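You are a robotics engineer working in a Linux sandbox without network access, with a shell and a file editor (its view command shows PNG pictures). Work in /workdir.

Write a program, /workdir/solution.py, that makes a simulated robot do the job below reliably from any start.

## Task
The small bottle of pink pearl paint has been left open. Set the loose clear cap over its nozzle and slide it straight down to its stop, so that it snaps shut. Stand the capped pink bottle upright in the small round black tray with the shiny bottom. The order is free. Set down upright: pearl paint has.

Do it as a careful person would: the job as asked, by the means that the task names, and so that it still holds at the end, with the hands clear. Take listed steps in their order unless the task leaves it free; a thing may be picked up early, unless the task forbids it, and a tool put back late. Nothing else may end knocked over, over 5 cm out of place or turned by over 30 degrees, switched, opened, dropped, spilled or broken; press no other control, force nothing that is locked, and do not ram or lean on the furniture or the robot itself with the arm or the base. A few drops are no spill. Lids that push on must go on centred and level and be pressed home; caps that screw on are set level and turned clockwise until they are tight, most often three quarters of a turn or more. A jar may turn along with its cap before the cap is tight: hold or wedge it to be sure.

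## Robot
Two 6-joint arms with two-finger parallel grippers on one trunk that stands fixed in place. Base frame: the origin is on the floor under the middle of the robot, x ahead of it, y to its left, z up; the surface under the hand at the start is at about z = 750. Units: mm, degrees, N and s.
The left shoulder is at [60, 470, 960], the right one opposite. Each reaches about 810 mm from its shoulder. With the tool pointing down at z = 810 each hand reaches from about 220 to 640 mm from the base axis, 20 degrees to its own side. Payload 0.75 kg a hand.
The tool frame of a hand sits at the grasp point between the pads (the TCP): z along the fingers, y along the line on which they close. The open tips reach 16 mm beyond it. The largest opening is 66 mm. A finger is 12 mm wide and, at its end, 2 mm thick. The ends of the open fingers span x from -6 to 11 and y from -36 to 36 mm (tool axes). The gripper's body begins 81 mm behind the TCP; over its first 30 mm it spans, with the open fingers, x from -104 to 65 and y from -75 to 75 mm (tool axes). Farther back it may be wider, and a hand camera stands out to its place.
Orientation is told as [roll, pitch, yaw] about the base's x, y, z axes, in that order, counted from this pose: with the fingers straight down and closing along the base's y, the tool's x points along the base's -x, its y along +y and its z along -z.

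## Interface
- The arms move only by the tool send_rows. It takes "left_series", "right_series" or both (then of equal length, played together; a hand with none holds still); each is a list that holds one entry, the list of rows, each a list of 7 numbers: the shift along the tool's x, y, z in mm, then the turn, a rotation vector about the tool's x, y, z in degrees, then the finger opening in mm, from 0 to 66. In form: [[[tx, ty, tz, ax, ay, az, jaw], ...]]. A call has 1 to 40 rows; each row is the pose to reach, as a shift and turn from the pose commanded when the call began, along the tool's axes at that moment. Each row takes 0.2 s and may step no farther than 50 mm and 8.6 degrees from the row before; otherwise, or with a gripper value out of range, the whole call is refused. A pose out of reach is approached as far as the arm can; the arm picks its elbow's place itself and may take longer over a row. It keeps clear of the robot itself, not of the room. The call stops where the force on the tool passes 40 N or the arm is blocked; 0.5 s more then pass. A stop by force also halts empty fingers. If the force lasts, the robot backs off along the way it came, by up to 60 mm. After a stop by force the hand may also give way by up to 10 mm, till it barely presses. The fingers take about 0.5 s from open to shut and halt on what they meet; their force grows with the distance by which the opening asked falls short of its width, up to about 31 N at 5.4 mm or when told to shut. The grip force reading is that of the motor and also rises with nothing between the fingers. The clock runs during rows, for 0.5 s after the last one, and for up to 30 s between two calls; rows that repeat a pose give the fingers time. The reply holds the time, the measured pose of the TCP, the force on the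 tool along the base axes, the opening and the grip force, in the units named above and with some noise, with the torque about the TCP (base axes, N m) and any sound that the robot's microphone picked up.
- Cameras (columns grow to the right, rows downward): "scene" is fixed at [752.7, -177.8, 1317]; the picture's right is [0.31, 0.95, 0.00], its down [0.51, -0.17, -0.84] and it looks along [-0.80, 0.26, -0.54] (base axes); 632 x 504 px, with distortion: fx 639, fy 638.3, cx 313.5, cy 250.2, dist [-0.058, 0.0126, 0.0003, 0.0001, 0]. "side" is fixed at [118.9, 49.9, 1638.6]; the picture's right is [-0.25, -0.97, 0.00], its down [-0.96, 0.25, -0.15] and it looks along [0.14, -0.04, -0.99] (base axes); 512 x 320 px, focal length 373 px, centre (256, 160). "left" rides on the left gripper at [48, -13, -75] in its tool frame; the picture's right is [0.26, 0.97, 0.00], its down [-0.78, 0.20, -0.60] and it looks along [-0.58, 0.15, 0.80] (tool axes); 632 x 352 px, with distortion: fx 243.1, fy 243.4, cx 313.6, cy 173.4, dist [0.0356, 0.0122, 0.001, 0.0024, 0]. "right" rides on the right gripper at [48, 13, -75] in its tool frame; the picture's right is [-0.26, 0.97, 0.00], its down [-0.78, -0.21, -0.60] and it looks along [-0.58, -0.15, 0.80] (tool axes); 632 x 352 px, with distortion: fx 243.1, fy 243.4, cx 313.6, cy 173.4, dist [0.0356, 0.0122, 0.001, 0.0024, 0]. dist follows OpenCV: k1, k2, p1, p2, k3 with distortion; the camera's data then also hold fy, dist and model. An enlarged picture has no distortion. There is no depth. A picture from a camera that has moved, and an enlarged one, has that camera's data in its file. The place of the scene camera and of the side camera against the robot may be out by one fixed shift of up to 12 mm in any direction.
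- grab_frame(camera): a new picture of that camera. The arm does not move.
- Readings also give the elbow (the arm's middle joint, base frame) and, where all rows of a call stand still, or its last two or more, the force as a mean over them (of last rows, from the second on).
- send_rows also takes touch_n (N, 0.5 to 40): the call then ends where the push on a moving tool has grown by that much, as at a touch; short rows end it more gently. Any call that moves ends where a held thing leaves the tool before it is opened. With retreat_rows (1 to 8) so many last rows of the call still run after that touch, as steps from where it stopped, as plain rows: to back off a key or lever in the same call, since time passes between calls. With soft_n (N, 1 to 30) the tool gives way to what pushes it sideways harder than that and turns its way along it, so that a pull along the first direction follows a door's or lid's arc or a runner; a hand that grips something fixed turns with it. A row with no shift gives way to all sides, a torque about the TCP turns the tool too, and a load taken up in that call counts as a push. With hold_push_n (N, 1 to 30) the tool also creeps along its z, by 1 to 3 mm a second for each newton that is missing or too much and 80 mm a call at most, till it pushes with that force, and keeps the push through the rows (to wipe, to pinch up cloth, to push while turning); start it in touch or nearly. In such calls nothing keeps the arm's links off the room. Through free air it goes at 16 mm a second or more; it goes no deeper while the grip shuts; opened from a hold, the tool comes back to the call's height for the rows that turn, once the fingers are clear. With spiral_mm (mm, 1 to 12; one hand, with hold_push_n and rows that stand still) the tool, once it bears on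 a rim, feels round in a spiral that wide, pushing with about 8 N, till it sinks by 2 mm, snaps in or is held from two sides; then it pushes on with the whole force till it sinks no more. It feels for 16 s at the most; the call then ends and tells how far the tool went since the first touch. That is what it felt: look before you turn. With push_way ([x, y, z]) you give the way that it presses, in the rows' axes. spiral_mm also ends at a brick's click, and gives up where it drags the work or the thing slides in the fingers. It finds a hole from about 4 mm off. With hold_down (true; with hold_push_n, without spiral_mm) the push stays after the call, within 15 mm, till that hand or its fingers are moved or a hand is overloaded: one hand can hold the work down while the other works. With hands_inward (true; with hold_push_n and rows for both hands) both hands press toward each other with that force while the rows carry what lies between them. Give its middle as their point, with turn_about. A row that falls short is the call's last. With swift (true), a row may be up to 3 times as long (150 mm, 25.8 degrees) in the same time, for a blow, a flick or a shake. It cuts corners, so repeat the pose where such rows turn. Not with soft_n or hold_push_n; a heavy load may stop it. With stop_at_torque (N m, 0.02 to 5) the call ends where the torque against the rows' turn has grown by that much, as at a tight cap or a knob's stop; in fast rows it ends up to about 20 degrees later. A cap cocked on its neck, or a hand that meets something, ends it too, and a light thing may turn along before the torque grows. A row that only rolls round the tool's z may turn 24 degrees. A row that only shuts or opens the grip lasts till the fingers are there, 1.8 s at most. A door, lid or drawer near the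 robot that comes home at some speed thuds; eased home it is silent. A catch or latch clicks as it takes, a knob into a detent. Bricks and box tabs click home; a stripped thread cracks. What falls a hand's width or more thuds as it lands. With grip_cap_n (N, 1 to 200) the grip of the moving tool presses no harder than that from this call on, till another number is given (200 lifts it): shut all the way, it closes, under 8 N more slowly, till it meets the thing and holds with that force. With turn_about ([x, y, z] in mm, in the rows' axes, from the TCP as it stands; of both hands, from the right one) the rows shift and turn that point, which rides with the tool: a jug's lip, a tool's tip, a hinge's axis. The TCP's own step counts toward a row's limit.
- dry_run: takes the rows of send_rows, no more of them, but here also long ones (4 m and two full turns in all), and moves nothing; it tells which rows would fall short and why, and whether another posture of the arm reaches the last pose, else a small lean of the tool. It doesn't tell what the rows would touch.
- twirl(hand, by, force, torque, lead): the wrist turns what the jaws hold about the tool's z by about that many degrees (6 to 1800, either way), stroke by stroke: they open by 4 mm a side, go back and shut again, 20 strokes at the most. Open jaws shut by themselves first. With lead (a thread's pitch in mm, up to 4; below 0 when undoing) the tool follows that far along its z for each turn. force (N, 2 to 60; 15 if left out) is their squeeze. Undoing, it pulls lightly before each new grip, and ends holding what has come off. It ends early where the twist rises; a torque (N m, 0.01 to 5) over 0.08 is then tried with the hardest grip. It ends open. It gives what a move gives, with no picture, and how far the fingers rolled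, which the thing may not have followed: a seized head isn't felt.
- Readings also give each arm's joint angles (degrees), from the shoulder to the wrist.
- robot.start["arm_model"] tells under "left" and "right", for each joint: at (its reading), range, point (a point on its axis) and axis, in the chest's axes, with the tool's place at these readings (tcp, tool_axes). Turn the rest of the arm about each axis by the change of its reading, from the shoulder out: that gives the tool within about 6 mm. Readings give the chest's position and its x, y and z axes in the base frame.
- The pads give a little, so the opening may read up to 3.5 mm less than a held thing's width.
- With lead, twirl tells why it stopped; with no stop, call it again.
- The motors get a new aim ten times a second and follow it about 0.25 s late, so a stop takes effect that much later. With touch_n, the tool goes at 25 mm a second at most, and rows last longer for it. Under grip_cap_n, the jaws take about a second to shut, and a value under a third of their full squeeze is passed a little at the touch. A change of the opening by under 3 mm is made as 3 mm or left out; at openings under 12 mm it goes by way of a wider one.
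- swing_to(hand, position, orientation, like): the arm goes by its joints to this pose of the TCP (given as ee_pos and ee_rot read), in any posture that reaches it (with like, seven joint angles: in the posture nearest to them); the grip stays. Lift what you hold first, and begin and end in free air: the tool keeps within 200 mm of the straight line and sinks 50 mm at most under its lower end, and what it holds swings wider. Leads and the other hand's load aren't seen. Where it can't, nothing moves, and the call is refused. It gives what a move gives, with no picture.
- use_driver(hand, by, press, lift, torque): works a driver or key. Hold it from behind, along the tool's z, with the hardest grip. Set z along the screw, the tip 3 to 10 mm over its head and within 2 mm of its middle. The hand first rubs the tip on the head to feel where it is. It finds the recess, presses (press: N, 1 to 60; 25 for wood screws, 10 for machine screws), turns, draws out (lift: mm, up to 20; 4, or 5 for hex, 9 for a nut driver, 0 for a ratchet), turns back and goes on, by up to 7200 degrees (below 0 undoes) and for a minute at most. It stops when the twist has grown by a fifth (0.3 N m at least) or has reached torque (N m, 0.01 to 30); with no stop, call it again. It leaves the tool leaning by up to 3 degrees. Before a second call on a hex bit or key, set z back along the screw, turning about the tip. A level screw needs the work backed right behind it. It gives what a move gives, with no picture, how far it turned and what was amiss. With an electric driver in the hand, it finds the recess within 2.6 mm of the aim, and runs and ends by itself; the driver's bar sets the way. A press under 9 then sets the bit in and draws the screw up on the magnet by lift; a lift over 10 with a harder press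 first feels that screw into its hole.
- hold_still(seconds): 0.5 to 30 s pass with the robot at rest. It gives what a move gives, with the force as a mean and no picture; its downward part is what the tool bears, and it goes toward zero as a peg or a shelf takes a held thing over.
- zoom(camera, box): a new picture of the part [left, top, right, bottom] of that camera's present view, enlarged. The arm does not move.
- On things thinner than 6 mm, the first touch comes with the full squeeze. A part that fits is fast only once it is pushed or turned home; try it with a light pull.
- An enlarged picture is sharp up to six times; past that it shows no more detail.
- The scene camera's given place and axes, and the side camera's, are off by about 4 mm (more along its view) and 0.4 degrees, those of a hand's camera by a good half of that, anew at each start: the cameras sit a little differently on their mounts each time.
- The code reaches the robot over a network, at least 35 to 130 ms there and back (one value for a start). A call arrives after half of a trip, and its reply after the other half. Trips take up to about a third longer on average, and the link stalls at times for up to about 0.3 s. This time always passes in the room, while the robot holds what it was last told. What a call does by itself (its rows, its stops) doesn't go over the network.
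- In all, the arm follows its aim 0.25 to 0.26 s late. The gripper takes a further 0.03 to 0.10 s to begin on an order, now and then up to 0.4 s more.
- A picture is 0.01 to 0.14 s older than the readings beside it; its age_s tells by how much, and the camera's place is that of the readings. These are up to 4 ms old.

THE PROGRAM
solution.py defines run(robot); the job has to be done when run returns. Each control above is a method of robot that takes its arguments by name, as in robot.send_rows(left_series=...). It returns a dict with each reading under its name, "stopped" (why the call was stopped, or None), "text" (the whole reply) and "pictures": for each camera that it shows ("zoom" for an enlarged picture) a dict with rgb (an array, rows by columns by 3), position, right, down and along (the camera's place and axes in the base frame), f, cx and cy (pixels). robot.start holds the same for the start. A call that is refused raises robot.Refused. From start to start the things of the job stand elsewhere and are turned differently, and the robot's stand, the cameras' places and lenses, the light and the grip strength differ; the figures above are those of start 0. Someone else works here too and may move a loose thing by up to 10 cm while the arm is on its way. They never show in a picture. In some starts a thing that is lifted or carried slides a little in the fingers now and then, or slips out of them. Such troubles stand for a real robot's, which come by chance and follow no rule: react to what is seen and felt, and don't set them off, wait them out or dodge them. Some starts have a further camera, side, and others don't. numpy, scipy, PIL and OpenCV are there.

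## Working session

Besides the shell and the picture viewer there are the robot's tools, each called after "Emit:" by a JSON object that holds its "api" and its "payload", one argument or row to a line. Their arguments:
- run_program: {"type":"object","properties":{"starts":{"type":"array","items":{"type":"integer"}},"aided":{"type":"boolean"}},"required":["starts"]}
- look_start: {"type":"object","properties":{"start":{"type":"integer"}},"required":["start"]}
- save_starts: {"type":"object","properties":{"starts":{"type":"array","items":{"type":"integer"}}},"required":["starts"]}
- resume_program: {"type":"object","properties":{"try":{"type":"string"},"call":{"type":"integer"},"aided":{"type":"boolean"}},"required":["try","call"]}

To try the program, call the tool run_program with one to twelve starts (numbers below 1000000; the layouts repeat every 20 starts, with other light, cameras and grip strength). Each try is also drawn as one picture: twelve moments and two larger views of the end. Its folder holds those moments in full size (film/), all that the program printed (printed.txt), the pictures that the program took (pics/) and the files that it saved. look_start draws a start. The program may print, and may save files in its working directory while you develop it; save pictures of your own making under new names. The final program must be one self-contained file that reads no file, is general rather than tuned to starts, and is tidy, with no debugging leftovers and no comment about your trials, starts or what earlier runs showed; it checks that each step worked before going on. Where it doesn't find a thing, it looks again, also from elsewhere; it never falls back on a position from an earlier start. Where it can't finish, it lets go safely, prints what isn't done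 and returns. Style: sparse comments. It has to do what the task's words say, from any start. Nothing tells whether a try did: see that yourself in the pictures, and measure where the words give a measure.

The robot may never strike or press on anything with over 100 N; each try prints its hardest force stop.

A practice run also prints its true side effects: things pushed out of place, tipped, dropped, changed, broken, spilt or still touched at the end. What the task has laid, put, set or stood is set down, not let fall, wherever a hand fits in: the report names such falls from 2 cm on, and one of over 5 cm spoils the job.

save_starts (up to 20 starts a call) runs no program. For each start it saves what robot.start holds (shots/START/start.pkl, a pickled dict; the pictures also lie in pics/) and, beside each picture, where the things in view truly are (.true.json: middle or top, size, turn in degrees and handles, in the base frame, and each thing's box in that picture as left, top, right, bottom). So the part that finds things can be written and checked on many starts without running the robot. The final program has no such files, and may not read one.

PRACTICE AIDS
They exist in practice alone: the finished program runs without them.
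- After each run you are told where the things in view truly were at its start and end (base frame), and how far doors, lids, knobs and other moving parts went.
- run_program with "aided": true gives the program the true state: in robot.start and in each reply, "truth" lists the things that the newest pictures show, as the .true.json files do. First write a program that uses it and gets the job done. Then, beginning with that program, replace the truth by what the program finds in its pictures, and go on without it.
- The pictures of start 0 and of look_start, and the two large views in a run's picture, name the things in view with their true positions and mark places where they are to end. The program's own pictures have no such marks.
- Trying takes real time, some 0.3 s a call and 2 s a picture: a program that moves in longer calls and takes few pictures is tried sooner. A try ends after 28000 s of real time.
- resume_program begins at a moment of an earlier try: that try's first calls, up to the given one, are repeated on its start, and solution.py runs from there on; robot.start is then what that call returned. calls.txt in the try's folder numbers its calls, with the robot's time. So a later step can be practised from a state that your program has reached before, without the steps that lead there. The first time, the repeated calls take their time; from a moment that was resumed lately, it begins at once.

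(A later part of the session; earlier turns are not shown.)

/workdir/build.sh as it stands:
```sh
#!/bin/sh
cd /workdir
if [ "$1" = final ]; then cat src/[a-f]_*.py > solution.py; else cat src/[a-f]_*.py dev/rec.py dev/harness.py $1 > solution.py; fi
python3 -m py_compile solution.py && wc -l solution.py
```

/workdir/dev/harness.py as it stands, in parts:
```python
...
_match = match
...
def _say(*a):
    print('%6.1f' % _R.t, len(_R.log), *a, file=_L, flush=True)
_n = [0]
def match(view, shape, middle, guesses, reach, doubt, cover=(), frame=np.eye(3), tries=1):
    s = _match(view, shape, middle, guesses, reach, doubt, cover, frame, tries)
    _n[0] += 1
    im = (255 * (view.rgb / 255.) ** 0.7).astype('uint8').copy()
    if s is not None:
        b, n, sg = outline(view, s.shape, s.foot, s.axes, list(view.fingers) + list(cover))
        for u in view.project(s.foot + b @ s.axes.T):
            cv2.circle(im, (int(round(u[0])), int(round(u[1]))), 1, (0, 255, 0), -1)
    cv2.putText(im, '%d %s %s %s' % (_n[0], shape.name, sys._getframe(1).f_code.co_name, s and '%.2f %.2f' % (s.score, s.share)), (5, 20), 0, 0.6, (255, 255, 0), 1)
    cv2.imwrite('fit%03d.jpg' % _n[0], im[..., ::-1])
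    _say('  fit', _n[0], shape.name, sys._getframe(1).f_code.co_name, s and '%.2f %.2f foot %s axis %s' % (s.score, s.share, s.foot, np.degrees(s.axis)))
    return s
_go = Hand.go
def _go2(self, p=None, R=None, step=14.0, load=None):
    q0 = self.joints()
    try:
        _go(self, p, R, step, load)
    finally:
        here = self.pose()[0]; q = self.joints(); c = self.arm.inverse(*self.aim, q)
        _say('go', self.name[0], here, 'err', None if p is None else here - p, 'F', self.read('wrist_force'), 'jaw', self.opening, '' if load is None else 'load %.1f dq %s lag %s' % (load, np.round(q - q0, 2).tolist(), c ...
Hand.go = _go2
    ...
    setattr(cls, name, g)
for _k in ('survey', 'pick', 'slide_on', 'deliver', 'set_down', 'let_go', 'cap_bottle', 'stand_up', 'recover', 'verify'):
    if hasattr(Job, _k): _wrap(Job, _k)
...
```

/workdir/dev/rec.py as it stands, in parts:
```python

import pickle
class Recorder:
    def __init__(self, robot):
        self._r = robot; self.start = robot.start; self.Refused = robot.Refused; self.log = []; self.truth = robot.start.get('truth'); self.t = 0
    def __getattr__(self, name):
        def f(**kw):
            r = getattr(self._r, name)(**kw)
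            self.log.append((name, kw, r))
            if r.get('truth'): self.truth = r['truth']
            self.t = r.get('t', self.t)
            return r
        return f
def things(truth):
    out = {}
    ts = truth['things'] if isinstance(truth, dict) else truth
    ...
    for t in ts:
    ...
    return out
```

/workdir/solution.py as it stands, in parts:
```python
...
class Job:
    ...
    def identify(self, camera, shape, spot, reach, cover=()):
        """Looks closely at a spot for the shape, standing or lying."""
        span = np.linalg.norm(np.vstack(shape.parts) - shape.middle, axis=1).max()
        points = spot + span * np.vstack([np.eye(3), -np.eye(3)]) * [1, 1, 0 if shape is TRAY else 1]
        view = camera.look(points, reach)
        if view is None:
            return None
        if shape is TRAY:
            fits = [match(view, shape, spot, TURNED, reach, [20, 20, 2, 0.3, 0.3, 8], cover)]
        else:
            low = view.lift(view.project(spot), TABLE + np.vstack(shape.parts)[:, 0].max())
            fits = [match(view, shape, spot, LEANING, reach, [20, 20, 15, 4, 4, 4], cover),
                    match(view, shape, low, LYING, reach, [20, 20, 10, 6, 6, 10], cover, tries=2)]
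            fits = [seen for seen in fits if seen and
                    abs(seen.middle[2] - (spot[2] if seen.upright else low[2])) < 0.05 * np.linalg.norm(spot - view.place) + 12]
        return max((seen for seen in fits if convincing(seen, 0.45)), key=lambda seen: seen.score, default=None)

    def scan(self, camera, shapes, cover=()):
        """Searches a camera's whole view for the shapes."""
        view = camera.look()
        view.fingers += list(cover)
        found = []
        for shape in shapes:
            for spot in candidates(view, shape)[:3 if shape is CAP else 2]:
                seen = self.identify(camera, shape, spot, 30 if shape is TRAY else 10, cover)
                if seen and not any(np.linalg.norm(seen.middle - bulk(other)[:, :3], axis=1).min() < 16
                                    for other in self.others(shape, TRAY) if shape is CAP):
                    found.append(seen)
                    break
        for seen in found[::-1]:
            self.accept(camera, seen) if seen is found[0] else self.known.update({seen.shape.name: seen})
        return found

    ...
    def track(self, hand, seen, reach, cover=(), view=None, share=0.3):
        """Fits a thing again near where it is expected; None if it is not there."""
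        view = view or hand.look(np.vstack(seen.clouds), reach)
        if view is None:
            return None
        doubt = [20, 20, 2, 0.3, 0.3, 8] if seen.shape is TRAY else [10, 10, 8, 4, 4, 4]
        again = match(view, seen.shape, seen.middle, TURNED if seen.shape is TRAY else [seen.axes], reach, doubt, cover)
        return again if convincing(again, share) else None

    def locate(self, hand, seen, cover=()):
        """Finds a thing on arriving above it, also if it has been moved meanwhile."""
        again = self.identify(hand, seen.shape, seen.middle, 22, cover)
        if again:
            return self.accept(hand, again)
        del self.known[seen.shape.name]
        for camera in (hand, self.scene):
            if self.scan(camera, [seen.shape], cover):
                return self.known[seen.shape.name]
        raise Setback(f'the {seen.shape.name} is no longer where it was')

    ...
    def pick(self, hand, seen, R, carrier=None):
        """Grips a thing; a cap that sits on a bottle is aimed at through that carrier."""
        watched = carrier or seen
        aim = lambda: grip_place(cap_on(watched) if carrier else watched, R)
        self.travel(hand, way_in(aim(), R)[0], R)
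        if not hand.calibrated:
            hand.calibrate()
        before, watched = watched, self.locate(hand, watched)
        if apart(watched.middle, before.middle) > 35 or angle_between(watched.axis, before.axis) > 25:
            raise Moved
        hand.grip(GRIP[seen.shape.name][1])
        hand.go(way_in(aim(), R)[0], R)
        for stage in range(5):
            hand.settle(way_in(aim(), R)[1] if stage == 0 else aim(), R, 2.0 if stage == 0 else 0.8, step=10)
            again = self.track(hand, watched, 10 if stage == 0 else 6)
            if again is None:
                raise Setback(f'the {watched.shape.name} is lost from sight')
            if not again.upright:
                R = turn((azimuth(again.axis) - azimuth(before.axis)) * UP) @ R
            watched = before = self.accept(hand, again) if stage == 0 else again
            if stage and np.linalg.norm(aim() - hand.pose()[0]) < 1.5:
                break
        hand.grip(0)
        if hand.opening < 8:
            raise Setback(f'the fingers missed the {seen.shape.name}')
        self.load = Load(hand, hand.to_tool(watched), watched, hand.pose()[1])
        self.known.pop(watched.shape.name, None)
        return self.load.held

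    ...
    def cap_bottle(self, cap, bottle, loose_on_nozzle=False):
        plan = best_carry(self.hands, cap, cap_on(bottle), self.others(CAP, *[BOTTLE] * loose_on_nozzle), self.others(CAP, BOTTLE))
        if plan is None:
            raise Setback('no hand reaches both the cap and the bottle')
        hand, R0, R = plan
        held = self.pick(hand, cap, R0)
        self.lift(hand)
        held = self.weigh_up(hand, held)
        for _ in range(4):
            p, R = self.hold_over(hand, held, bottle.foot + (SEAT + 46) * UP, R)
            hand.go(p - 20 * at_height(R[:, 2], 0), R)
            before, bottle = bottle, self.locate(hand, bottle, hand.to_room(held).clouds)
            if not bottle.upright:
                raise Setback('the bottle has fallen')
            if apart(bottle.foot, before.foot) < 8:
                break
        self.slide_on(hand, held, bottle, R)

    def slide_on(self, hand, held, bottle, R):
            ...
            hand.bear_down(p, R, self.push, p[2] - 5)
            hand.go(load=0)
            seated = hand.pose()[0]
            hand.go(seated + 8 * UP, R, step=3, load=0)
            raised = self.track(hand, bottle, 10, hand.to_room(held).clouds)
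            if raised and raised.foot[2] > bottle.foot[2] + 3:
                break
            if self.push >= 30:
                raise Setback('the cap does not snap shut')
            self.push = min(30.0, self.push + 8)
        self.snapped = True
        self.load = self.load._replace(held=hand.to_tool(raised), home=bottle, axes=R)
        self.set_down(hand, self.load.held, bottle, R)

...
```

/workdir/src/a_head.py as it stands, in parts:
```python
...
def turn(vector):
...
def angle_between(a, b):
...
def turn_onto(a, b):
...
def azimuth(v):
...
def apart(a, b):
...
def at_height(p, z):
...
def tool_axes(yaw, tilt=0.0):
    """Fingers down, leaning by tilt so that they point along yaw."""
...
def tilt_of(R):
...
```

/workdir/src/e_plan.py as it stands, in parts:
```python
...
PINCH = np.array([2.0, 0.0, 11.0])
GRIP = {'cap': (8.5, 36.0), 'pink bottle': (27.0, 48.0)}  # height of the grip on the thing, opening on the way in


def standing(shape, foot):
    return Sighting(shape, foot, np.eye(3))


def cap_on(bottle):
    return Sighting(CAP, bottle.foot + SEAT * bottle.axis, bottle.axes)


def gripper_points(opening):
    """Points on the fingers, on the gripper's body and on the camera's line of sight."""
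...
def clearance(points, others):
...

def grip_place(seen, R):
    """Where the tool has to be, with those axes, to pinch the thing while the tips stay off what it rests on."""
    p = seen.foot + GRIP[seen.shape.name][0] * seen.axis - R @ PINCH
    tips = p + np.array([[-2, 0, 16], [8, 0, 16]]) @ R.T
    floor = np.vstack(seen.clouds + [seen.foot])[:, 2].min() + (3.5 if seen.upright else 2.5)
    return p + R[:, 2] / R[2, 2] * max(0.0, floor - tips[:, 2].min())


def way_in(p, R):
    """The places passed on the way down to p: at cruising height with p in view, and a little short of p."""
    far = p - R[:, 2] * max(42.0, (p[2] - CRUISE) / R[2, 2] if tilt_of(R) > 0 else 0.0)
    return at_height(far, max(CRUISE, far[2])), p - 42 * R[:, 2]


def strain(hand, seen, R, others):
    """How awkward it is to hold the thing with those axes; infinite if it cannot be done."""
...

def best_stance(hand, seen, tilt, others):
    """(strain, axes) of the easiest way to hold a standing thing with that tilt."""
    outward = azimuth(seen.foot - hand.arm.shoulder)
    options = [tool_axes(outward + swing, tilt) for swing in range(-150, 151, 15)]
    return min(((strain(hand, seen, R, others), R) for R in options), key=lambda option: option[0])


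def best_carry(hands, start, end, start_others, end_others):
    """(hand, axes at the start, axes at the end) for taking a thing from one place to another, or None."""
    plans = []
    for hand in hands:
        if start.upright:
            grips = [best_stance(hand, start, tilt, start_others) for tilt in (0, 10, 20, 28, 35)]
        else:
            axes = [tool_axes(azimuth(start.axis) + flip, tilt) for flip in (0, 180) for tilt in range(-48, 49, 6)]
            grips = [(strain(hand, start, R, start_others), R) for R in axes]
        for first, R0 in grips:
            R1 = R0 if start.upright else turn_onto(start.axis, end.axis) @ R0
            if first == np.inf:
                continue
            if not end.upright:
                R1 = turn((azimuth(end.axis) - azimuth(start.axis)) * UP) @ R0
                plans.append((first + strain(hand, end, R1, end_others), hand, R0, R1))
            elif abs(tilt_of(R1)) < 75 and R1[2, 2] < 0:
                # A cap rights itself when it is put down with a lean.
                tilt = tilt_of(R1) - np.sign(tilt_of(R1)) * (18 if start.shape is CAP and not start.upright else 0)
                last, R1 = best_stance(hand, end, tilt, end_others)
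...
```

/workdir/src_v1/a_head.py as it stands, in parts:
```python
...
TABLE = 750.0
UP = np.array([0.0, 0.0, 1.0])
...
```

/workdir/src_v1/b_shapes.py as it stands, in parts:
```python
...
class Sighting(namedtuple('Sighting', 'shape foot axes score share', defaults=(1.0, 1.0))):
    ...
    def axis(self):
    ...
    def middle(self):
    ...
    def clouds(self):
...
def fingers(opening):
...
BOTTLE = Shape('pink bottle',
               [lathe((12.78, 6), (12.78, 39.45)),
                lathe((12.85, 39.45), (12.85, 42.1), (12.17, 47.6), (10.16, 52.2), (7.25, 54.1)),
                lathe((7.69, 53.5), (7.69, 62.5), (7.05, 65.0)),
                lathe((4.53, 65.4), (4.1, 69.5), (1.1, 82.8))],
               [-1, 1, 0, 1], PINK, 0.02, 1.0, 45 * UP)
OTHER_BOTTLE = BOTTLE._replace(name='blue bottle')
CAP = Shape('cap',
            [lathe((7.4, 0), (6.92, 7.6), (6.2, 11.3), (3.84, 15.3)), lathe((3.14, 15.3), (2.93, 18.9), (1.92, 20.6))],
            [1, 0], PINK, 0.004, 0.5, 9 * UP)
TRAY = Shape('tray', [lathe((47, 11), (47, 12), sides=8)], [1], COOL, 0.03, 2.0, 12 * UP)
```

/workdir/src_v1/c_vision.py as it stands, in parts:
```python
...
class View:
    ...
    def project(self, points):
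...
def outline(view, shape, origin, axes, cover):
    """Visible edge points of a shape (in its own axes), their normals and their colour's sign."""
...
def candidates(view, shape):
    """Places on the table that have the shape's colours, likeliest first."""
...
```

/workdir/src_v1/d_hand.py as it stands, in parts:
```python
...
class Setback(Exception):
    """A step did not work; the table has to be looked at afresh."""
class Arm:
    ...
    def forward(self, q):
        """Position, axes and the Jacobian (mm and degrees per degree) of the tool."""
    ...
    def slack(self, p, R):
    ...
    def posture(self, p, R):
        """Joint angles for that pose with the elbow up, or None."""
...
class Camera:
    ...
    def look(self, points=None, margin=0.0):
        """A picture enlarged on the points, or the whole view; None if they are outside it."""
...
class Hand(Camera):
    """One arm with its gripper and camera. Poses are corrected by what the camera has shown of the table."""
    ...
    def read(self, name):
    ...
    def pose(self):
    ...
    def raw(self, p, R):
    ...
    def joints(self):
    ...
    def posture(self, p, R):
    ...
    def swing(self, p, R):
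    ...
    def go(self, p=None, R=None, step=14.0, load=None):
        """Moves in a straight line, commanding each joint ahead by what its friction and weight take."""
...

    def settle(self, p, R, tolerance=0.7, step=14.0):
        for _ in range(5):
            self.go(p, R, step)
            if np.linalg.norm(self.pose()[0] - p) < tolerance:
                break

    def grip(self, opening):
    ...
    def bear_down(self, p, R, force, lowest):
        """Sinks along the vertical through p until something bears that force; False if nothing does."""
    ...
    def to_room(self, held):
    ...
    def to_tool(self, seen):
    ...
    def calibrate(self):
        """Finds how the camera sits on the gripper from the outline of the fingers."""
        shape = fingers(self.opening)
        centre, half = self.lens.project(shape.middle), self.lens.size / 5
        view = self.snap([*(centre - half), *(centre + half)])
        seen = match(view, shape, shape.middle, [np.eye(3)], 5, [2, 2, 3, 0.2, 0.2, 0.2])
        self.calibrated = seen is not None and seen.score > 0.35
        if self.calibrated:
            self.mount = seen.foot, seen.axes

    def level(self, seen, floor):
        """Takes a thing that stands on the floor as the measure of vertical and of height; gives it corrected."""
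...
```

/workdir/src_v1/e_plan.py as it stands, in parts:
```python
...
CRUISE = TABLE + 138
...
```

```bash
cd /workdir && cat > dev/feas.py <<'EOF'
import pickle,time,sys
for f in ('a_head','b_shapes','c_vision','d_hand','e_plan'): exec(open(f'/workdir/src/{f}.py').read())
class Rb: start=pickle.load(open('/workdir/shots/0/start.pkl','rb'))
hands=[Hand(Rb,'right'),Hand(Rb,'left')]
print(hands[0].arm.limits.tolist(), hands[0].arm.wrist, hands[0].arm.length)
def lying(shape,x,y,az):
    A=turn(az*UP)@turn([0,90,0]); r=np.vstack(shape.parts)[:,0].max()
    return Sighting(shape,np.array([x,y,TABLE+r])-A@shape.middle,A)
t=time.time()
for shape in (BOTTLE,CAP):
  for x,y in ((240,0),(330,-150),(330,0),(400,50),(480,0),(480,-150),(560,-30),(600,150)):
    row=''
    for az in range(0,360,30):
        s=lying(shape,x,y,az)
        pl=best_carry(hands,s,standing(shape,np.array([330.,np.clip(y,-100,100),TABLE])),[],[])
        row+=' %s%+3d/%+3d'%(pl[0].name[0],tilt_of(pl[1]),tilt_of(pl[2])) if pl else '    --   '
    print(shape.name[:4],x,y,row,'%.1f'%((time.time()-t)/12)); t=time.time()
EOF
python3 dev/feas.py
```

```text
[[-175.0, 175.0], [-104.0, 70.0], [2.0, 178.0], [-175.0, 175.0], [-105.0, 126.0], [-175.0, 175.0]] [-1.03765846e-01  6.10953046e-02 -1.99716187e+02] 605.864858620225
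pink 240 0  l-36/+53 l-36/+53 l-36/+53    --       --       --       --       --       --       --    r-36/+53 r-36/+53 0.2
pink 330 -150  r-36/+53 r-36/+53 r-36/+53 r-36/+53 l+48/-41    --    r+48/-41    --       --    r-36/+53 r-36/+53 r-36/+53 0.2
pink 330 0     --    l-36/+53 l-36/+53 l-36/+53 l+48/-41    --    l+48/-41    --    r+48/-41 r-36/+53 r-36/+53 r-36/+53 0.3
pink 400 50     --    l-36/+53 l-36/+53 l-36/+53 l-36/+53 l-36/+53 r-36/+53 r-36/+53 r+48/-41 r-36/+53    --       --    0.3
pink 480 0     --       --       --    l-36/+53 l-36/+53 l-36/+53 l-36/+53 r-36/+53 r-36/+53 r-36/+53    --       --    0.2
pink 480 -150     --       --       --       --    r-36/+53 r-36/+53 r-36/+53 r-36/+53 r-36/+53 r-36/+53 r-36/+53    --    0.2
pink 560 -30     --       --       --       --       --       --       --    r-36/+53 r-36/+53    --       --       --    0.1
pink 600 150     --       --       --       --    l-36/+53 l+48/-41 l-36/+53    --       --       --       --       --    0.1
cap 240 0  l-29/+41 l-29/+41 l-29/+41    --       --       --       --       --       --       --    r-29/+41 r-29/+41 0.3
cap 330 -150  r-29/+41 r-29/+41 r-29/+41 r-29/+41 l+36/-35 r+36/-35 r+36/-35 r+36/-35 r+36/-35 r-29/+41 r-29/+41 r-29/+41 0.3
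cap 330 0     --    l-29/+41 l-29/+41 l-29/+41 l+36/-35 l+36/-35 r+36/-35 r+36/-35 r+36/-35 r-29/+41 r-29/+41 r-29/+41 0.3
cap 400 50     --    l-29/+41 l-29/+41 l-29/+41 l-29/+41 l-29/+41 r-29/+41 r-29/+41 r+42/-29 r-29/+41    --       --    0.3
cap 480 0     --       --       --    l-29/+41 l-29/+41 l-29/+41 r-36/+35 r-29/+41 r-29/+41 r-29/+41    --       --    0.2
cap 480 -150     --       --       --       --    r-29/+41 r-29/+41 r-29/+41 r+36/-35 r-29/+41 r-29/+41 r-29/+41 r-24/+47 0.3
cap 560 -30     --       --       --       --    l+48/-23 l+48/-23 r+42/-29 r+42/-29 r+42/-29    --       --       --    0.1
cap 600 150     --       --       --    l+42/-29 l+42/-29 l+42/-29 l+42/-29    --       --       --       --       --    0.1
```

```bash
cd /workdir && python3 - <<'EOF'
p='/workdir/src/e_plan.py'
s=open(p).read()
a=s.index('def grip_place'); b=s.index('def way_in')
s=s[:a]+'''def grip_place(seen, R):
    """Where the tool has to be, with those axes, to pinch the thing while the tips stay off what it rests on."""
    height, opening = GRIP[seen.shape.name]
    p = seen.foot + height * seen.axis - R @ PINCH
    tips = p + np.array([[x, y * (opening / 2 + 2), 16] for x in (-2, 8) for y in (-1, 1)]) @ R.T
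    floor = seen.foot[2] + 3.5 if seen.upright else seen.middle[2] - girth(seen.shape) + 2.5
    return p + R[:, 2] / R[2, 2] * max(0.0, floor - tips[:, 2].min())


'''+s[b:]
s=s.replace('''def cap_on(bottle):''','''def lying(shape, spot, yaw):
    axes = turn(yaw * UP) @ turn([0, 90, 0])
    return Sighting(shape, spot + girth(shape) * UP - axes @ shape.middle, axes)


def cap_on(bottle):''')
s=s.replace('''def standing(shape, foot):''','''def girth(shape):
    return np.vstack(shape.parts)[:, 0].max()


def standing(shape, foot):''')
a=s.index('def best_stance')
s=s[:a]+'''def best_stance(hand, seen, tilt, others):
    """(strain, axes) of the easiest way to hold a thing with the fingers at that angle to its axis."""
    outward = azimuth(seen.foot - hand.arm.shoulder)
    options = [(0.0, tool_axes(outward + swing, tilt)) for swing in range(-150, 151, 15)]
    if not seen.upright:
        across = turn_onto(UP, seen.axis) @ tool_axes(azimuth(seen.axis) + (180 if tilt < 0 else 0), tilt)
        options = [(abs(roll) / 3, turn(roll * seen.axis) @ across) for roll in (0, -10, 10, -20, 20)]
    return min(((extra + strain(hand, seen, R, others), R) for extra, R in options), key=lambda option: option[0])


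def best_carry(hands, start, end, start_others, end_others):
    """(hand, axes at the start, axes at the end) for taking a thing from one place to another, or None."""
    tilts = (0, 10, 20, 28, 35) if start.upright else [way * a for a in range(42, 139, 6) for way in (1, -1)]
    # A cap rights itself when it is put down with a lean.
    lean = 18 if start.shape is CAP and end.upright and not start.upright else 0
    plans = []
    for hand in hands:
        for tilt in tilts:
            if abs(tilt) - lean < 60 or not end.upright:
                first, R0 = best_stance(hand, start, tilt, start_others)
                if first < np.inf:
                    last, R1 = best_stance(hand, end, tilt - np.sign(tilt) * lean, end_others)
                    plans.append((first + last, hand, R0, R1))
    best = min(plans, key=lambda plan: plan[0], default=[np.inf])
    return best[1:] if best[0] < np.inf else None
'''
s=s.replace("'pink bottle': (27.0, 48.0)","'pink bottle': (27.0, 44.0)").replace("'cap': (8.5, 36.0)","'cap': (8.5, 32.0)")
open(p,'w').write(s)
EOF
cat > dev/feas.py <<'EOF'
import pickle,time,sys
for f in ('a_head','b_shapes','c_vision','d_hand','e_plan'): exec(open(f'/workdir/src/{f}.py').read())
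class Rb: start=pickle.load(open('/workdir/shots/0/start.pkl','rb'))
hands=[Hand(Rb,'right'),Hand(Rb,'left')]
t=time.time()
for shape in (BOTTLE,CAP):
  for x,y in ((225,0),(330,-150),(330,0),(400,50),(480,0),(480,-150),(560,-30),(600,150)):
    row=''
    for az in range(0,360,30):
        s=lying(shape,np.array([x,y,TABLE]),az); spot=np.array([330.,np.clip(y,-100,100),TABLE])
        pl=best_carry(hands,s,standing(shape,spot),[],[])
        if pl: row+=' %s%+3d/%+3d'%(pl[0].name[0],tilt_of(pl[1]),tilt_of(pl[2])); continue
        for yaw in (60,-60,90,-90):
            pl=best_carry(hands,s,lying(shape,spot,yaw),[],[])
            if pl: break
        row+=' %s(%+3d%+3d)'%(pl[0].name[0],tilt_of(pl[1]),yaw) if pl else '    --   '
    print(shape.name[:4],x,y,row,'%.1f'%((time.time()-t)/12)); t=time.time()
EOF
python3 dev/feas.py
```

```text
pink 225 0  l-35/+54 l-35/+54 l-35/+54 r( +0+60) r( +0+60) r( +0+60) r( +0+60) r( +0+60) l( -5+60) l( -5+60) r-35/+54 r-35/+54 0.7
pink 330 -150  r-35/+54 r-35/+54 r-35/+54 r-35/+54 l+47/-42 r+47/-42 r+47/-42 r( -5+60) r+47/-42 r-35/+54 r-35/+54 r-35/+54 0.2
pink 330 0  r( +0+60) l-35/+54 l-35/+54 l-35/+54 l+47/-42 l+47/-42 l+47/-42 r+47/-42 r+47/-42 r-35/+54 r-35/+54 r-35/+54 0.3
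pink 400 50  l( +0+60) l-35/+54 l-35/+54 l-35/+54 l-35/+54 l-35/+54 r-35/+54 r-35/+54 r+47/-42 r-35/+54 r+47/-42 l( +0+60) 0.4
pink 480 0  r(+12+60) r(+18+60) r(+18+60) l-35/+54 l-35/+54 l-35/+54 l-35/+54 r-35/+54 r-35/+54 r-35/+54 l(+12+60) r( +0+60) 0.5
pink 480 -150  r( +0+60) r( +0+60) r( +0+60) r( +0+60) r-35/+54 r-35/+54 r-35/+54 r-35/+54 r-35/+54 r-35/+54 r-35/+54 r-35/+54 0.4
pink 560 -30  r(+18+60) r(+24+60) r(+24+60) r(+18+60) r(+12+60) r(+23-60) r+47/-42 r-35/+54 r-35/+54 r+47/-42 l(+36-60) r(+18+60) 0.4
pink 600 150  l(+18+60) l(-12+60) l( +0+60) l+47/-42 l-35/+54 l+47/-42 l-35/+54 l+47/-42 l( +0+60) l(-12+60) l(+18+60) l(+18+60) 0.4
cap 225 0  l-29/+42 l-29/+42 l-29/+42 l+35/-36 r( +0+60) r( +0+60) r( +0+60) r( +0+60) l( +0+60) r+35/-36 r-29/+42 r-29/+42 0.7
cap 330 -150  r-29/+42 r-29/+42 r-29/+42 r-29/+42 l+35/-36 r+35/-36 r+35/-36 r+35/-36 r+35/-36 r-29/+42 r-29/+42 r-29/+42 0.4
cap 330 0  l-23/+48 l-29/+42 l-29/+42 l-29/+42 l+35/-36 l+35/-36 r+35/-36 r+35/-36 r+35/-36 r-29/+42 r-29/+42 r-29/+42 0.4
cap 400 50  l-23/+48 l-29/+42 l-29/+42 l-29/+42 l-29/+42 l-29/+42 r-29/+42 r-29/+42 r+41/-29 r-29/+42 r-29/+42 r-23/+48 0.4
cap 480 0  r(+18+60) r(+24+60) l+35/-36 l-29/+42 l-29/+42 l-29/+42 r-35/+36 r-29/+42 r-29/+42 r-29/+42 r+35/-36 r( +0+60) 0.5
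cap 480 -150  r-23/+48 r( +0+60) r( +0+60) r-23/+48 r-29/+42 r-29/+42 r-29/+42 r+35/-36 r-29/+42 r-29/+42 r-29/+42 r-29/+42 0.4
cap 560 -30  r(+18+60) r(+30+60) r(+30+60) l+41/-29 l+41/-29 l+41/-29 r+41/-29 r+41/-29 r+41/-29 r+35/-36 l(+36-60) r(+18+60) 0.3
cap 600 150  l(+24+60) l(-18+60) l-23/+48 l+41/-29 l+41/-29 l+41/-29 l+41/-29 l+35/-36 l-23/+48 l(-18+60) l(+24+60) l(+18+60) 0.4
```

```bash
cd /workdir && cat > src/f_job.py <<'EOF'

# ---------------------------------------------------------------- the job

TRAY_FLOOR = TABLE + 2
LEANING = [turn([a, b, 0]) for a in (0, -4, 4) for b in (0, -4, 4)]
LYING = [turn(a * UP) @ turn([0, 90, 0]) for a in range(0, 360, 12)]
TURNED = [turn(a * UP) for a in range(0, 45, 9)]
SWEEPS = [(140, 1000, (255, 345, 435)), (40, 950, (225, 290, 360, 430)), (250, 970, (235, 310, 390, 470))]

# What a hand holds: the thing in the tool's axes, and the opening that it was last seen with.
Load = namedtuple('Load', 'hand held width')


class Replan(Exception):
    """Things are not as they were planned for, but their places are known."""


def convincing(seen, share):
    return seen is not None and seen.share >= share and seen.score > (0.55 if seen.shape is CAP else 0.45)


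class Job:
    def __init__(self, robot):
        self.robot = robot
        self.hands = [Hand(robot, 'right'), Hand(robot, 'left')]
        self.scene = Camera(robot, 'scene')
        self.known = {}
        self.load = None
        self.push = 16.0
        self.cap_tried = self.snapped = self.done = False

    # ---- seeing

    def others(self, *shapes):
        return [seen for seen in self.known.values() if all(seen.shape is not shape for shape in shapes)]

    def off_tray(self, seen):
        return apart(seen.foot, self.known[TRAY.name].foot) if TRAY.name in self.known else np.inf

    def accept(self, camera, seen):
        if isinstance(camera, Hand) and seen.upright and seen.shape.name in GRIP and seen.share > 0.75:
            seen = camera.level(seen, TRAY_FLOOR if self.off_tray(seen) < 35 else TABLE)
        self.known[seen.shape.name] = seen
        return seen

    def identify(self, camera, shape, spot, reach, cover=()):
        """Looks closely at a spot for the shape, standing or lying."""
        span = np.linalg.norm(np.vstack(shape.parts) - shape.middle, axis=1).max()
        points = spot + span * np.vstack([np.eye(3), -np.eye(3)]) * [1, 1, 0 if shape is TRAY else 1]
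        view = camera.look(points, reach)
        if view is None:
            return None
        if shape is TRAY:
            fits = [match(view, shape, spot, TURNED, reach, [20, 20, 2, 0.3, 0.3, 8], cover)]
        else:
            high, low = (view.lift(view.project(spot), TABLE + z) for z in (shape.middle[2], girth(shape)))
            fits = [match(view, shape, high, LEANING, reach, [20, 20, 15, 4, 4, 4], cover),
                    match(view, shape, low, LYING, reach, [20, 20, 10, 6, 6, 10], cover, tries=2)]
            tolerance = 12 + 0.05 * np.linalg.norm(spot - view.place)
            fits = [seen for seen in fits if seen and abs((seen.middle - (high if seen.upright else low))[2]) < tolerance]
        return max((seen for seen in fits if convincing(seen, 0.45)), key=lambda seen: seen.score, default=None)

    def scan(self, camera, shapes, cover=()):
        """Searches a camera's whole view for the shapes."""
        view = None
        for shape in shapes:
            if view is None:
                view = camera.look()
                view.fingers += list(cover)
            for spot in candidates(view, shape)[:3 if shape is CAP else 2]:
                seen = self.identify(camera, shape, spot, 30 if shape is TRAY else 10, cover)
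                if seen and (shape is not CAP or clearance(seen.middle[None], self.others(CAP, TRAY)) > 2):
                    self.accept(camera, seen)
                    view = None
                    break

    def survey(self, wanted):
        """Passes the hands over the table until the wanted shape, and if possible the others, are known."""
        def missing():
            shapes = [BOTTLE, TRAY, OTHER_BOTTLE] + ([] if self.snapped else [CAP])
            return [shape for shape in shapes if shape.name not in self.known]

        for y, z, xs in SWEEPS:
            for hand in self.hands:
                for x in xs:
                    place, R = np.array([x, hand.sign * y, z], float), tool_axes(-15 * hand.sign)
                    if missing() and hand.arm.slack(*hand.raw(place, R)) > 15:
                        self.travel(hand, place, R)
                        hand.grip(66)
                        hand.calibrate()
                        self.scan(hand, missing())
            if missing():
                self.park(*self.hands)
                self.scan(self.scene, missing())
            if wanted.name in self.known:
                return

    def find(self, shape):
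        if shape.name not in self.known:
            self.survey(shape)
        if shape.name not in self.known:
            raise Setback(f'the {shape.name} cannot be found')
        return self.known[shape.name]

    def track(self, hand, seen, reach, cover=()):
        """Fits a thing again near where it is expected; None if it is not there."""
        view = hand.look(np.vstack(seen.clouds), reach)
        again = view and match(view, seen.shape, seen.middle, [seen.axes], reach, [10, 10, 8, 4, 4, 4], cover)
        return again if convincing(again, 0.3) else None

    def locate(self, hand, seen):
        """Finds a thing on arriving above it, also if it has been moved meanwhile."""
        name = seen.shape.name
        cover = hand.to_room(self.load.held).clouds if self.load else []
        cover += [cloud for other in self.others(CAP, TRAY) for cloud in other.clouds if seen.shape is TRAY]
        again = self.identify(hand, seen.shape, seen.middle, 22, cover)
        if again:
            return self.accept(hand, again)
        self.known.pop(name, None)
        for camera in (hand, self.scene):
            self.scan(camera, [seen.shape], cover)
            if name in self.known:
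                return self.known[name]
        raise Setback(f'the {name} is no longer where it was')

    def wears_cap(self, hand, bottle):
        cap = cap_on(bottle)
        view = hand.look(np.vstack(cap.clouds), 10)
        seen = view and match(view, CAP, cap.middle, [cap.axes], 2, [1, 1, 2, 2, 2, 2], bottle.clouds[:3])
        return bool(seen) and seen.score > 0.4 and np.linalg.norm(seen.middle - cap.middle) < 5

    def weigh_up(self):
        """Measures anew how the thing sits in the fingers."""
        hand, held, width = self.load
        if hand.opening < 6:
            raise Setback(f'the {held.shape.name} has slipped out')
        seen, R = hand.to_room(held), hand.pose()[1]
        view = hand.look(np.vstack(seen.clouds), 8)
        behind = [cloud for other in self.others(TRAY) for cloud in other.clouds]
        doubt = [4, 1, 4, 1.5, 10, 1.5]
        best = view and refine(view, held.shape, seen.foot, seen.axes, view.fingers + behind, doubt, R)
        steady = abs(hand.opening - width) < 0.6
        if view and not (steady and best and best.score > 0.65):
            swings = [turn(a * R[:, 1]) @ seen.axes for a in (0, -8, 8, -16, 16, -28, 28)]
            for drop in np.array([0, 0.2, 0.4, 0.6]) * held.shape.middle[2]:
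                slid = match(view, held.shape, seen.middle - drop * UP, swings, 5, doubt, behind, R, tries=2)
                if convincing(slid, 0.7 * best.share if best else 0.3) and slid.score > (best.score if best else 0) + 0.08:
                    best = slid
        if convincing(best, 0.2):
            self.load = Load(hand, hand.to_tool(best), hand.opening)
        elif not steady:
            raise Setback(f'the {held.shape.name} has shifted in the fingers')

    def free_spots(self, shape, near):
        """Places between the arms with room around them, nearest first."""
        spots = [np.array([x, y, TABLE], float) for x in range(270, 391, 30) for y in range(-150, 151, 30)]
        others = self.others(shape)
        spots = [spot for spot in spots if all(apart(spot, seen.middle) > 85 for seen in others)]
        return sorted(spots, key=lambda spot: apart(spot, near))

    # ---- moving

    def lift(self, hand, height=CRUISE):
        p = hand.pose()[0]
        if p[2] < height - 6:
            hand.go(at_height(p, height))

    def park(self, *hands):
        for hand in hands:
            home = np.array([300.0, 380.0 * hand.sign, 1000.0])
            if not hand.aim_known or np.linalg.norm(hand.pose()[0] - home) > 40:
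                self.lift(hand, 930)
                hand.swing(home, tool_axes(-15 * hand.sign))

    def travel(self, hand, p, R):
        self.park(*(other for other in self.hands if other is not hand or not hand.aim_known))
        self.lift(hand)
        hand.go(p, R)

    def pick(self, hand, seen, R, carrier=None):
        """Grips a thing; a cap that sits on a bottle is aimed at through that carrier."""
        def aim():
            return grip_place(cap_on(watched) if carrier else watched, R)

        watched = before = carrier or seen
        self.travel(hand, way_in(aim(), R)[0], R)
        hand.calibrate()
        self.scan(hand, [shape for shape in (BOTTLE, OTHER_BOTTLE) if shape is not watched.shape])
        watched = self.locate(hand, watched)
        if apart(watched.middle, before.middle) > 35 or angle_between(watched.axis, before.axis) > 20:
            raise Replan
        if clearance(aim() + gripper_points(GRIP[seen.shape.name][1]) @ R.T, self.others(CAP, watched.shape)) < 1:
            raise Replan
        hand.grip(GRIP[seen.shape.name][1])
        for stage in range(6):
            if not watched.upright:
                R = turn((azimuth(watched.axis) - azimuth(before.axis)) * UP) @ R
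            hand.settle([*way_in(aim(), R), aim()][min(stage, 2)], R, (6.0, 2.5, 0.9)[min(stage, 2)], step=10)
            before, watched = watched, self.track(hand, watched, 10 if stage < 2 else 6) if stage else watched
            if watched is None:
                raise Setback(f'the {before.shape.name} is lost from sight')
            if stage == 1:
                watched = self.accept(hand, watched)
            if stage > 1 and np.linalg.norm(aim() - hand.pose()[0]) < 1.8:
                break
        hand.grip(0)
        if hand.opening < 2 * girth(seen.shape) - 7.5:
            raise Setback(f'the fingers missed the {seen.shape.name}')
        self.load = Load(hand, hand.to_tool(cap_on(watched) if carrier else watched), hand.opening)
        self.known.pop(seen.shape.name, None)
        return watched

    def hold_over(self, goal, R, height=0.0):
        """The tool's pose, near those axes, that holds the load that high above the goal and in its attitude."""
        held = self.load.held
        R = turn_onto(R @ held.axis, goal.axis) @ R
        return goal.foot + height * UP - R @ held.foot, R

    def carry(self, goal, R):
        """Takes the load above the goal, as low as what stands in the way allows, and checks it after each leg."""
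        hand, held, _ = self.load
        seen = hand.to_room(held)
        way = np.linspace(at_height(seen.middle, TABLE + 45), at_height(goal.middle, TABLE + 45), 20)
        height = TABLE + (26 if seen.upright and goal.upright else 45)
        if clearance(way, self.others(TRAY, CAP)) < (35 if seen.upright and goal.upright else 90):
            height = TABLE + 112
        hand.go(hand.pose()[0] + max(0.0, height - seen.foot[2]) * UP, step=8)
        for _ in range(8):
            self.weigh_up()
            p, R = self.hold_over(goal, R, height - goal.foot[2])
            here, axes = hand.pose()
            share = 1 / np.ceil(np.linalg.norm(p - here) / 70 + 1e-6)
            hand.go(here + share * (p - here), hand.between(axes, R, share, p), step=10)
            if share == 1:
                break
        self.weigh_up()

    def set_down(self, goal, R):
        """Lowers the load into the place and attitude of the goal, lets go and leaves."""
        hand = self.load.hand
        p, R = self.hold_over(goal, R)
        hand.go(p + 14 * UP, R, step=8) if hand.pose()[0][2] > p[2] + 18 else None
        hand.settle(p + 5 * UP, R, 1.5, step=8)
        if not hand.bear_down(p, R, 3.0, p[2] - 12):
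            raise Setback(f'the {goal.shape.name} did not touch down')
        self.let_go(hand)
        self.known[goal.shape.name] = goal

    def let_go(self, hand):
        self.load = None
        hand.go(load=0)
        hand.grip(min(66.0, hand.opening + 20))
        p, R = hand.pose()
        hand.go(way_in(p, R)[1], R, step=8)
        self.lift(hand)

    # ---- the steps

    def restand(self, seen):
        """Stands a thing between the arms; one that lies awkwardly is first laid down in a better way."""
        shape, others = seen.shape, self.others(seen.shape)
        spots = self.free_spots(shape, seen.middle if not seen.upright else np.array([320.0, 0, 0]))[:8]
        goals = [standing(shape, spot) for spot in spots]
        goals += [lying(shape, spot, yaw) for spot in spots for yaw in (60, -60) if not seen.upright]
        for goal in goals:
            plan = best_carry(self.hands, seen, goal, others, others)
            if plan and (goal.upright or best_carry(self.hands, goal, standing(shape, at_height(goal.middle, TABLE)), others, others)):
                break
        else:
            raise Setback(f'no hand can get at the {shape.name}')
        hand, R0, R = plan
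        self.pick(hand, seen, R0)
        if shape is CAP and goal.upright:
            axis = R @ self.load.held.axis
            goal = goal._replace(foot=goal.foot + girth(CAP) * np.hypot(*axis[:2]) * UP, axes=turn_onto(UP, axis))
        self.carry(goal, R)
        self.set_down(goal, R)
        self.locate(hand, goal)

    def cap_bottle(self, cap, bottle):
        plan = cap.upright and best_carry(self.hands, cap, cap_on(bottle), self.others(CAP), self.others(CAP, BOTTLE))
        if not plan:
            return self.restand(cap)
        hand, R0, R = plan
        self.pick(hand, cap, R0)
        self.lift(hand)
        bottle = self.known[BOTTLE.name]
        for _ in range(4):
            p, R = self.hold_over(cap_on(standing(BOTTLE, bottle.foot)), R, 46)
            hand.go(p - 20 * at_height(R[:, 2], 0), R)
            before, bottle = bottle, self.locate(hand, bottle)
            if not bottle.upright:
                raise Setback('the bottle has fallen')
            if apart(bottle.foot, before.foot) < 8:
                break
        self.weigh_up()
        self.cap_tried = True
        for height in (32, 24, 24, 24, 24):
            hand.settle(*self.hold_over(cap_on(bottle), R, height), 0.8 if height < 30 else 4.0, step=8)
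            cap = hand.to_room(self.load.held)
            bottle = self.track(hand, bottle, 8, cap.clouds)
            if bottle is None or abs(hand.opening - self.load.width) > 0.6:
                raise Setback('the cap cannot be lined up with the nozzle')
            bottle = self.accept(hand, bottle)
            cap = hand.to_room(self.load.held)
            if height < 30 and apart(cap.foot, bottle.foot) < 1.2 and angle_between(cap.axis, UP) < 1.5:
                break
        p, R = self.hold_over(cap_on(bottle), R)
        hand.settle(p + 12 * UP, R, 0.9, step=4)
        again = self.track(hand, bottle, 6, hand.to_room(self.load.held).clouds)
        if again is None or apart(again.foot, bottle.foot) > 4 or not again.upright:
            raise Setback('the nozzle has not gone into the cap')
        hand.settle(p + 4 * UP, R, 0.9, step=3)
        self.press(bottle, R)

    def press(self, bottle, R):
        """Presses the held cap home, harder each time, until the bottle follows a light pull."""
        hand, held, _ = self.load
        p, R = self.hold_over(cap_on(bottle), R)
        self.load = None
        while not self.snapped:
            hand.bear_down(p, R, self.push, p[2] - 5)
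            hand.go(load=0)
            seated = hand.pose()[0]
            for _ in range(3):
                if hand.pose()[0][2] < seated[2] + 5.5:
                    hand.go(seated + 8 * UP, R, step=3, load=0)
            raised = self.track(hand, bottle, 10, hand.to_room(held).clouds)
            self.snapped = raised is not None and raised.foot[2] > bottle.foot[2] + 3.5
            if not self.snapped and self.push >= 30:
                hand.bear_down(p, R, 3.0, p[2] - 5)
                raise Setback('the cap does not snap shut')
            self.push = min(30.0, self.push + 7)
        hand.bear_down(seated, R, 3.0, seated[2] - 5)
        self.let_go(hand)

    def look_at(self, bottle):
        """(hand, axes) after a hand has taken a look at the standing bottle from above."""
        cap = cap_on(bottle)
        plan = best_carry(self.hands, cap, cap, *[self.others(CAP, BOTTLE)] * 2)
        if plan is None:
            return None
        hand, R, _ = plan
        self.travel(hand, way_in(grip_place(cap, R), R)[0], R)
        hand.grip(66)
        hand.calibrate()
        if apart(self.locate(hand, bottle).middle, bottle.middle) > 25:
            raise Replan
        return hand, R

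    def deliver(self, bottle, tray):
        goal = standing(BOTTLE, at_height(tray.foot, TRAY_FLOOR))
        others = self.others(BOTTLE)
        plan = best_carry(self.hands, bottle, goal, others, others)
        if plan is None:
            return self.restand(bottle)
        hand, R0, R = plan
        self.pick(hand, bottle, R0)
        for _ in range(4):
            self.carry(goal, R)
            before, goal = goal, standing(BOTTLE, at_height(self.locate(hand, self.known[TRAY.name]).foot, TRAY_FLOOR))
            if apart(goal.foot, before.foot) < 8:
                break
        self.set_down(goal, R)
        self.inspect(hand)

    def inspect(self, hand):
        bottle = self.locate(hand, self.known[BOTTLE.name])
        self.locate(hand, self.known[TRAY.name])
        self.snapped = self.wears_cap(hand, bottle) or self.snapped
        self.done = self.snapped and bottle.upright and self.off_tray(bottle) < 18

    def advance(self):
        """Does the next thing that is needed."""
        bottle = self.find(BOTTLE)
        if not bottle.upright:
            return self.restand(bottle)
        if self.snapped:
            return self.deliver(bottle, self.find(TRAY))
        stance = self.cap_tried and self.look_at(bottle)
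        bottle = self.known[BOTTLE.name]
        if stance and self.wears_cap(stance[0], bottle):
            bottle = self.pick(stance[0], cap_on(bottle), stance[1], carrier=bottle)
            return self.press(bottle, stance[1])
        self.cap_tried = False
        self.cap_bottle(self.find(CAP), self.known[BOTTLE.name])

    def recover(self):
        """Puts down what is held, frees the hands and looks where the loose things have got to."""
        if self.load and self.load.hand.opening > 6:
            hand, held, _ = self.load
            seen = hand.to_room(held)
            spot = self.free_spots(held.shape, seen.middle)[0]
            goal = standing(held.shape, spot) if seen.axis[2] > 0.7 else lying(held.shape, spot, azimuth(seen.axis))
            R = best_stance(hand, goal, tilt_of(turn_onto(seen.axis, UP) @ hand.pose()[1]), self.others(held.shape))[1]
            self.carry(goal, R)
            self.set_down(goal, R)
        self.load = None
        for hand in self.hands:
            if hand.pose()[0][2] < CRUISE - 6 or hand.opening < 20:
                hand.grip(44)
                self.let_go(hand)


def run(robot):
    job = Job(robot)
    setbacks = 0
    for _ in range(30):
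        try:
            if setbacks:
                job.recover()
            job.advance()
        except Replan:
            pass
        except (Setback, robot.Refused) as trouble:
            print(trouble)
            setbacks += 1
        if job.done or setbacks > 8:
            break
    job.park(*job.hands)
EOF
python3 - <<'EOF'
p='/workdir/src/d_hand.py'
s=open(p).read()
s=s.replace('''    def settle(self''','''    def between(self, R0, R1, share, p):
        """The axes that the tool has that far along the way to the pose (p, R1)."""
        return self.lean @ self.arm.forward(self.joints() + share * (self.posture(p, R1) - self.joints()))[1]

    def settle(self''')
s=s.replace('''        """Finds how the camera sits on the gripper from the outline of the fingers."""
''','''        """Finds, once, how the camera sits on the gripper from the outline of the open fingers."""
        if self.calibrated:
            return
''')
open(p,'w').write(s)
p='/workdir/dev/harness.py'
s=open(p).read()
s=s.replace("('survey', 'pick', 'slide_on', 'deliver', 'set_down', 'let_go', 'cap_bottle', 'stand_up', 'recover', 'verify')","('survey', 'pick', 'press', 'carry', 'deliver', 'set_down', 'let_go', 'cap_bottle', 'restand', 'recover', 'inspect', 'look_at')")
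a=s.index('_n = [0]'); b=s.index('_go = Hand.go')
s=s[:a]+'''_n = [0]
_refine = refine
def _show(view, shape, s, cover, who):
    _n[0] += 1
    im = (255 * (view.rgb / 255.) ** 0.7).astype('uint8').copy()
    if s is not None:
        b, n, sg = outline(view, s.shape, s.foot, s.axes, cover)
        for u in view.project(s.foot + b @ s.axes.T):
            cv2.circle(im, (int(round(u[0])), int(round(u[1]))), 1, (0, 255, 0), -1)
    cv2.putText(im, '%d %s %s %s' % (_n[0], shape.name, who, s and '%.2f %.2f' % (s.score, s.share)), (5, 40), 0, 0.6, (255, 255, 0), 1)
    cv2.imwrite('fit%03d.jpg' % _n[0], im[..., ::-1])
    _say('  fit', _n[0], shape.name, who, s and '%.2f %.2f foot %s axis %s' % (s.score, s.share, s.foot, np.degrees(s.axis)))
def match(view, shape, middle, guesses, reach, doubt, cover=(), frame=np.eye(3), tries=1):
    s = _match(view, shape, middle, guesses, reach, doubt, cover, frame, tries)
    _show(view, shape, s, list(view.fingers) + list(cover), sys._getframe(1).f_code.co_name)
    return s
def refine(view, shape, origin, axes, cover, doubt, frame=np.eye(3)):
    s = _refine(view, shape, origin, axes, cover, doubt, frame)
    if sys._getframe(1).f_code.co_name == 'weigh_up': _show(view, shape, s, cover, 'kept')
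    return s
'''+s[b:]
open(p,'w').write(s)
EOF
./build.sh
```

```text
1210 solution.py
```

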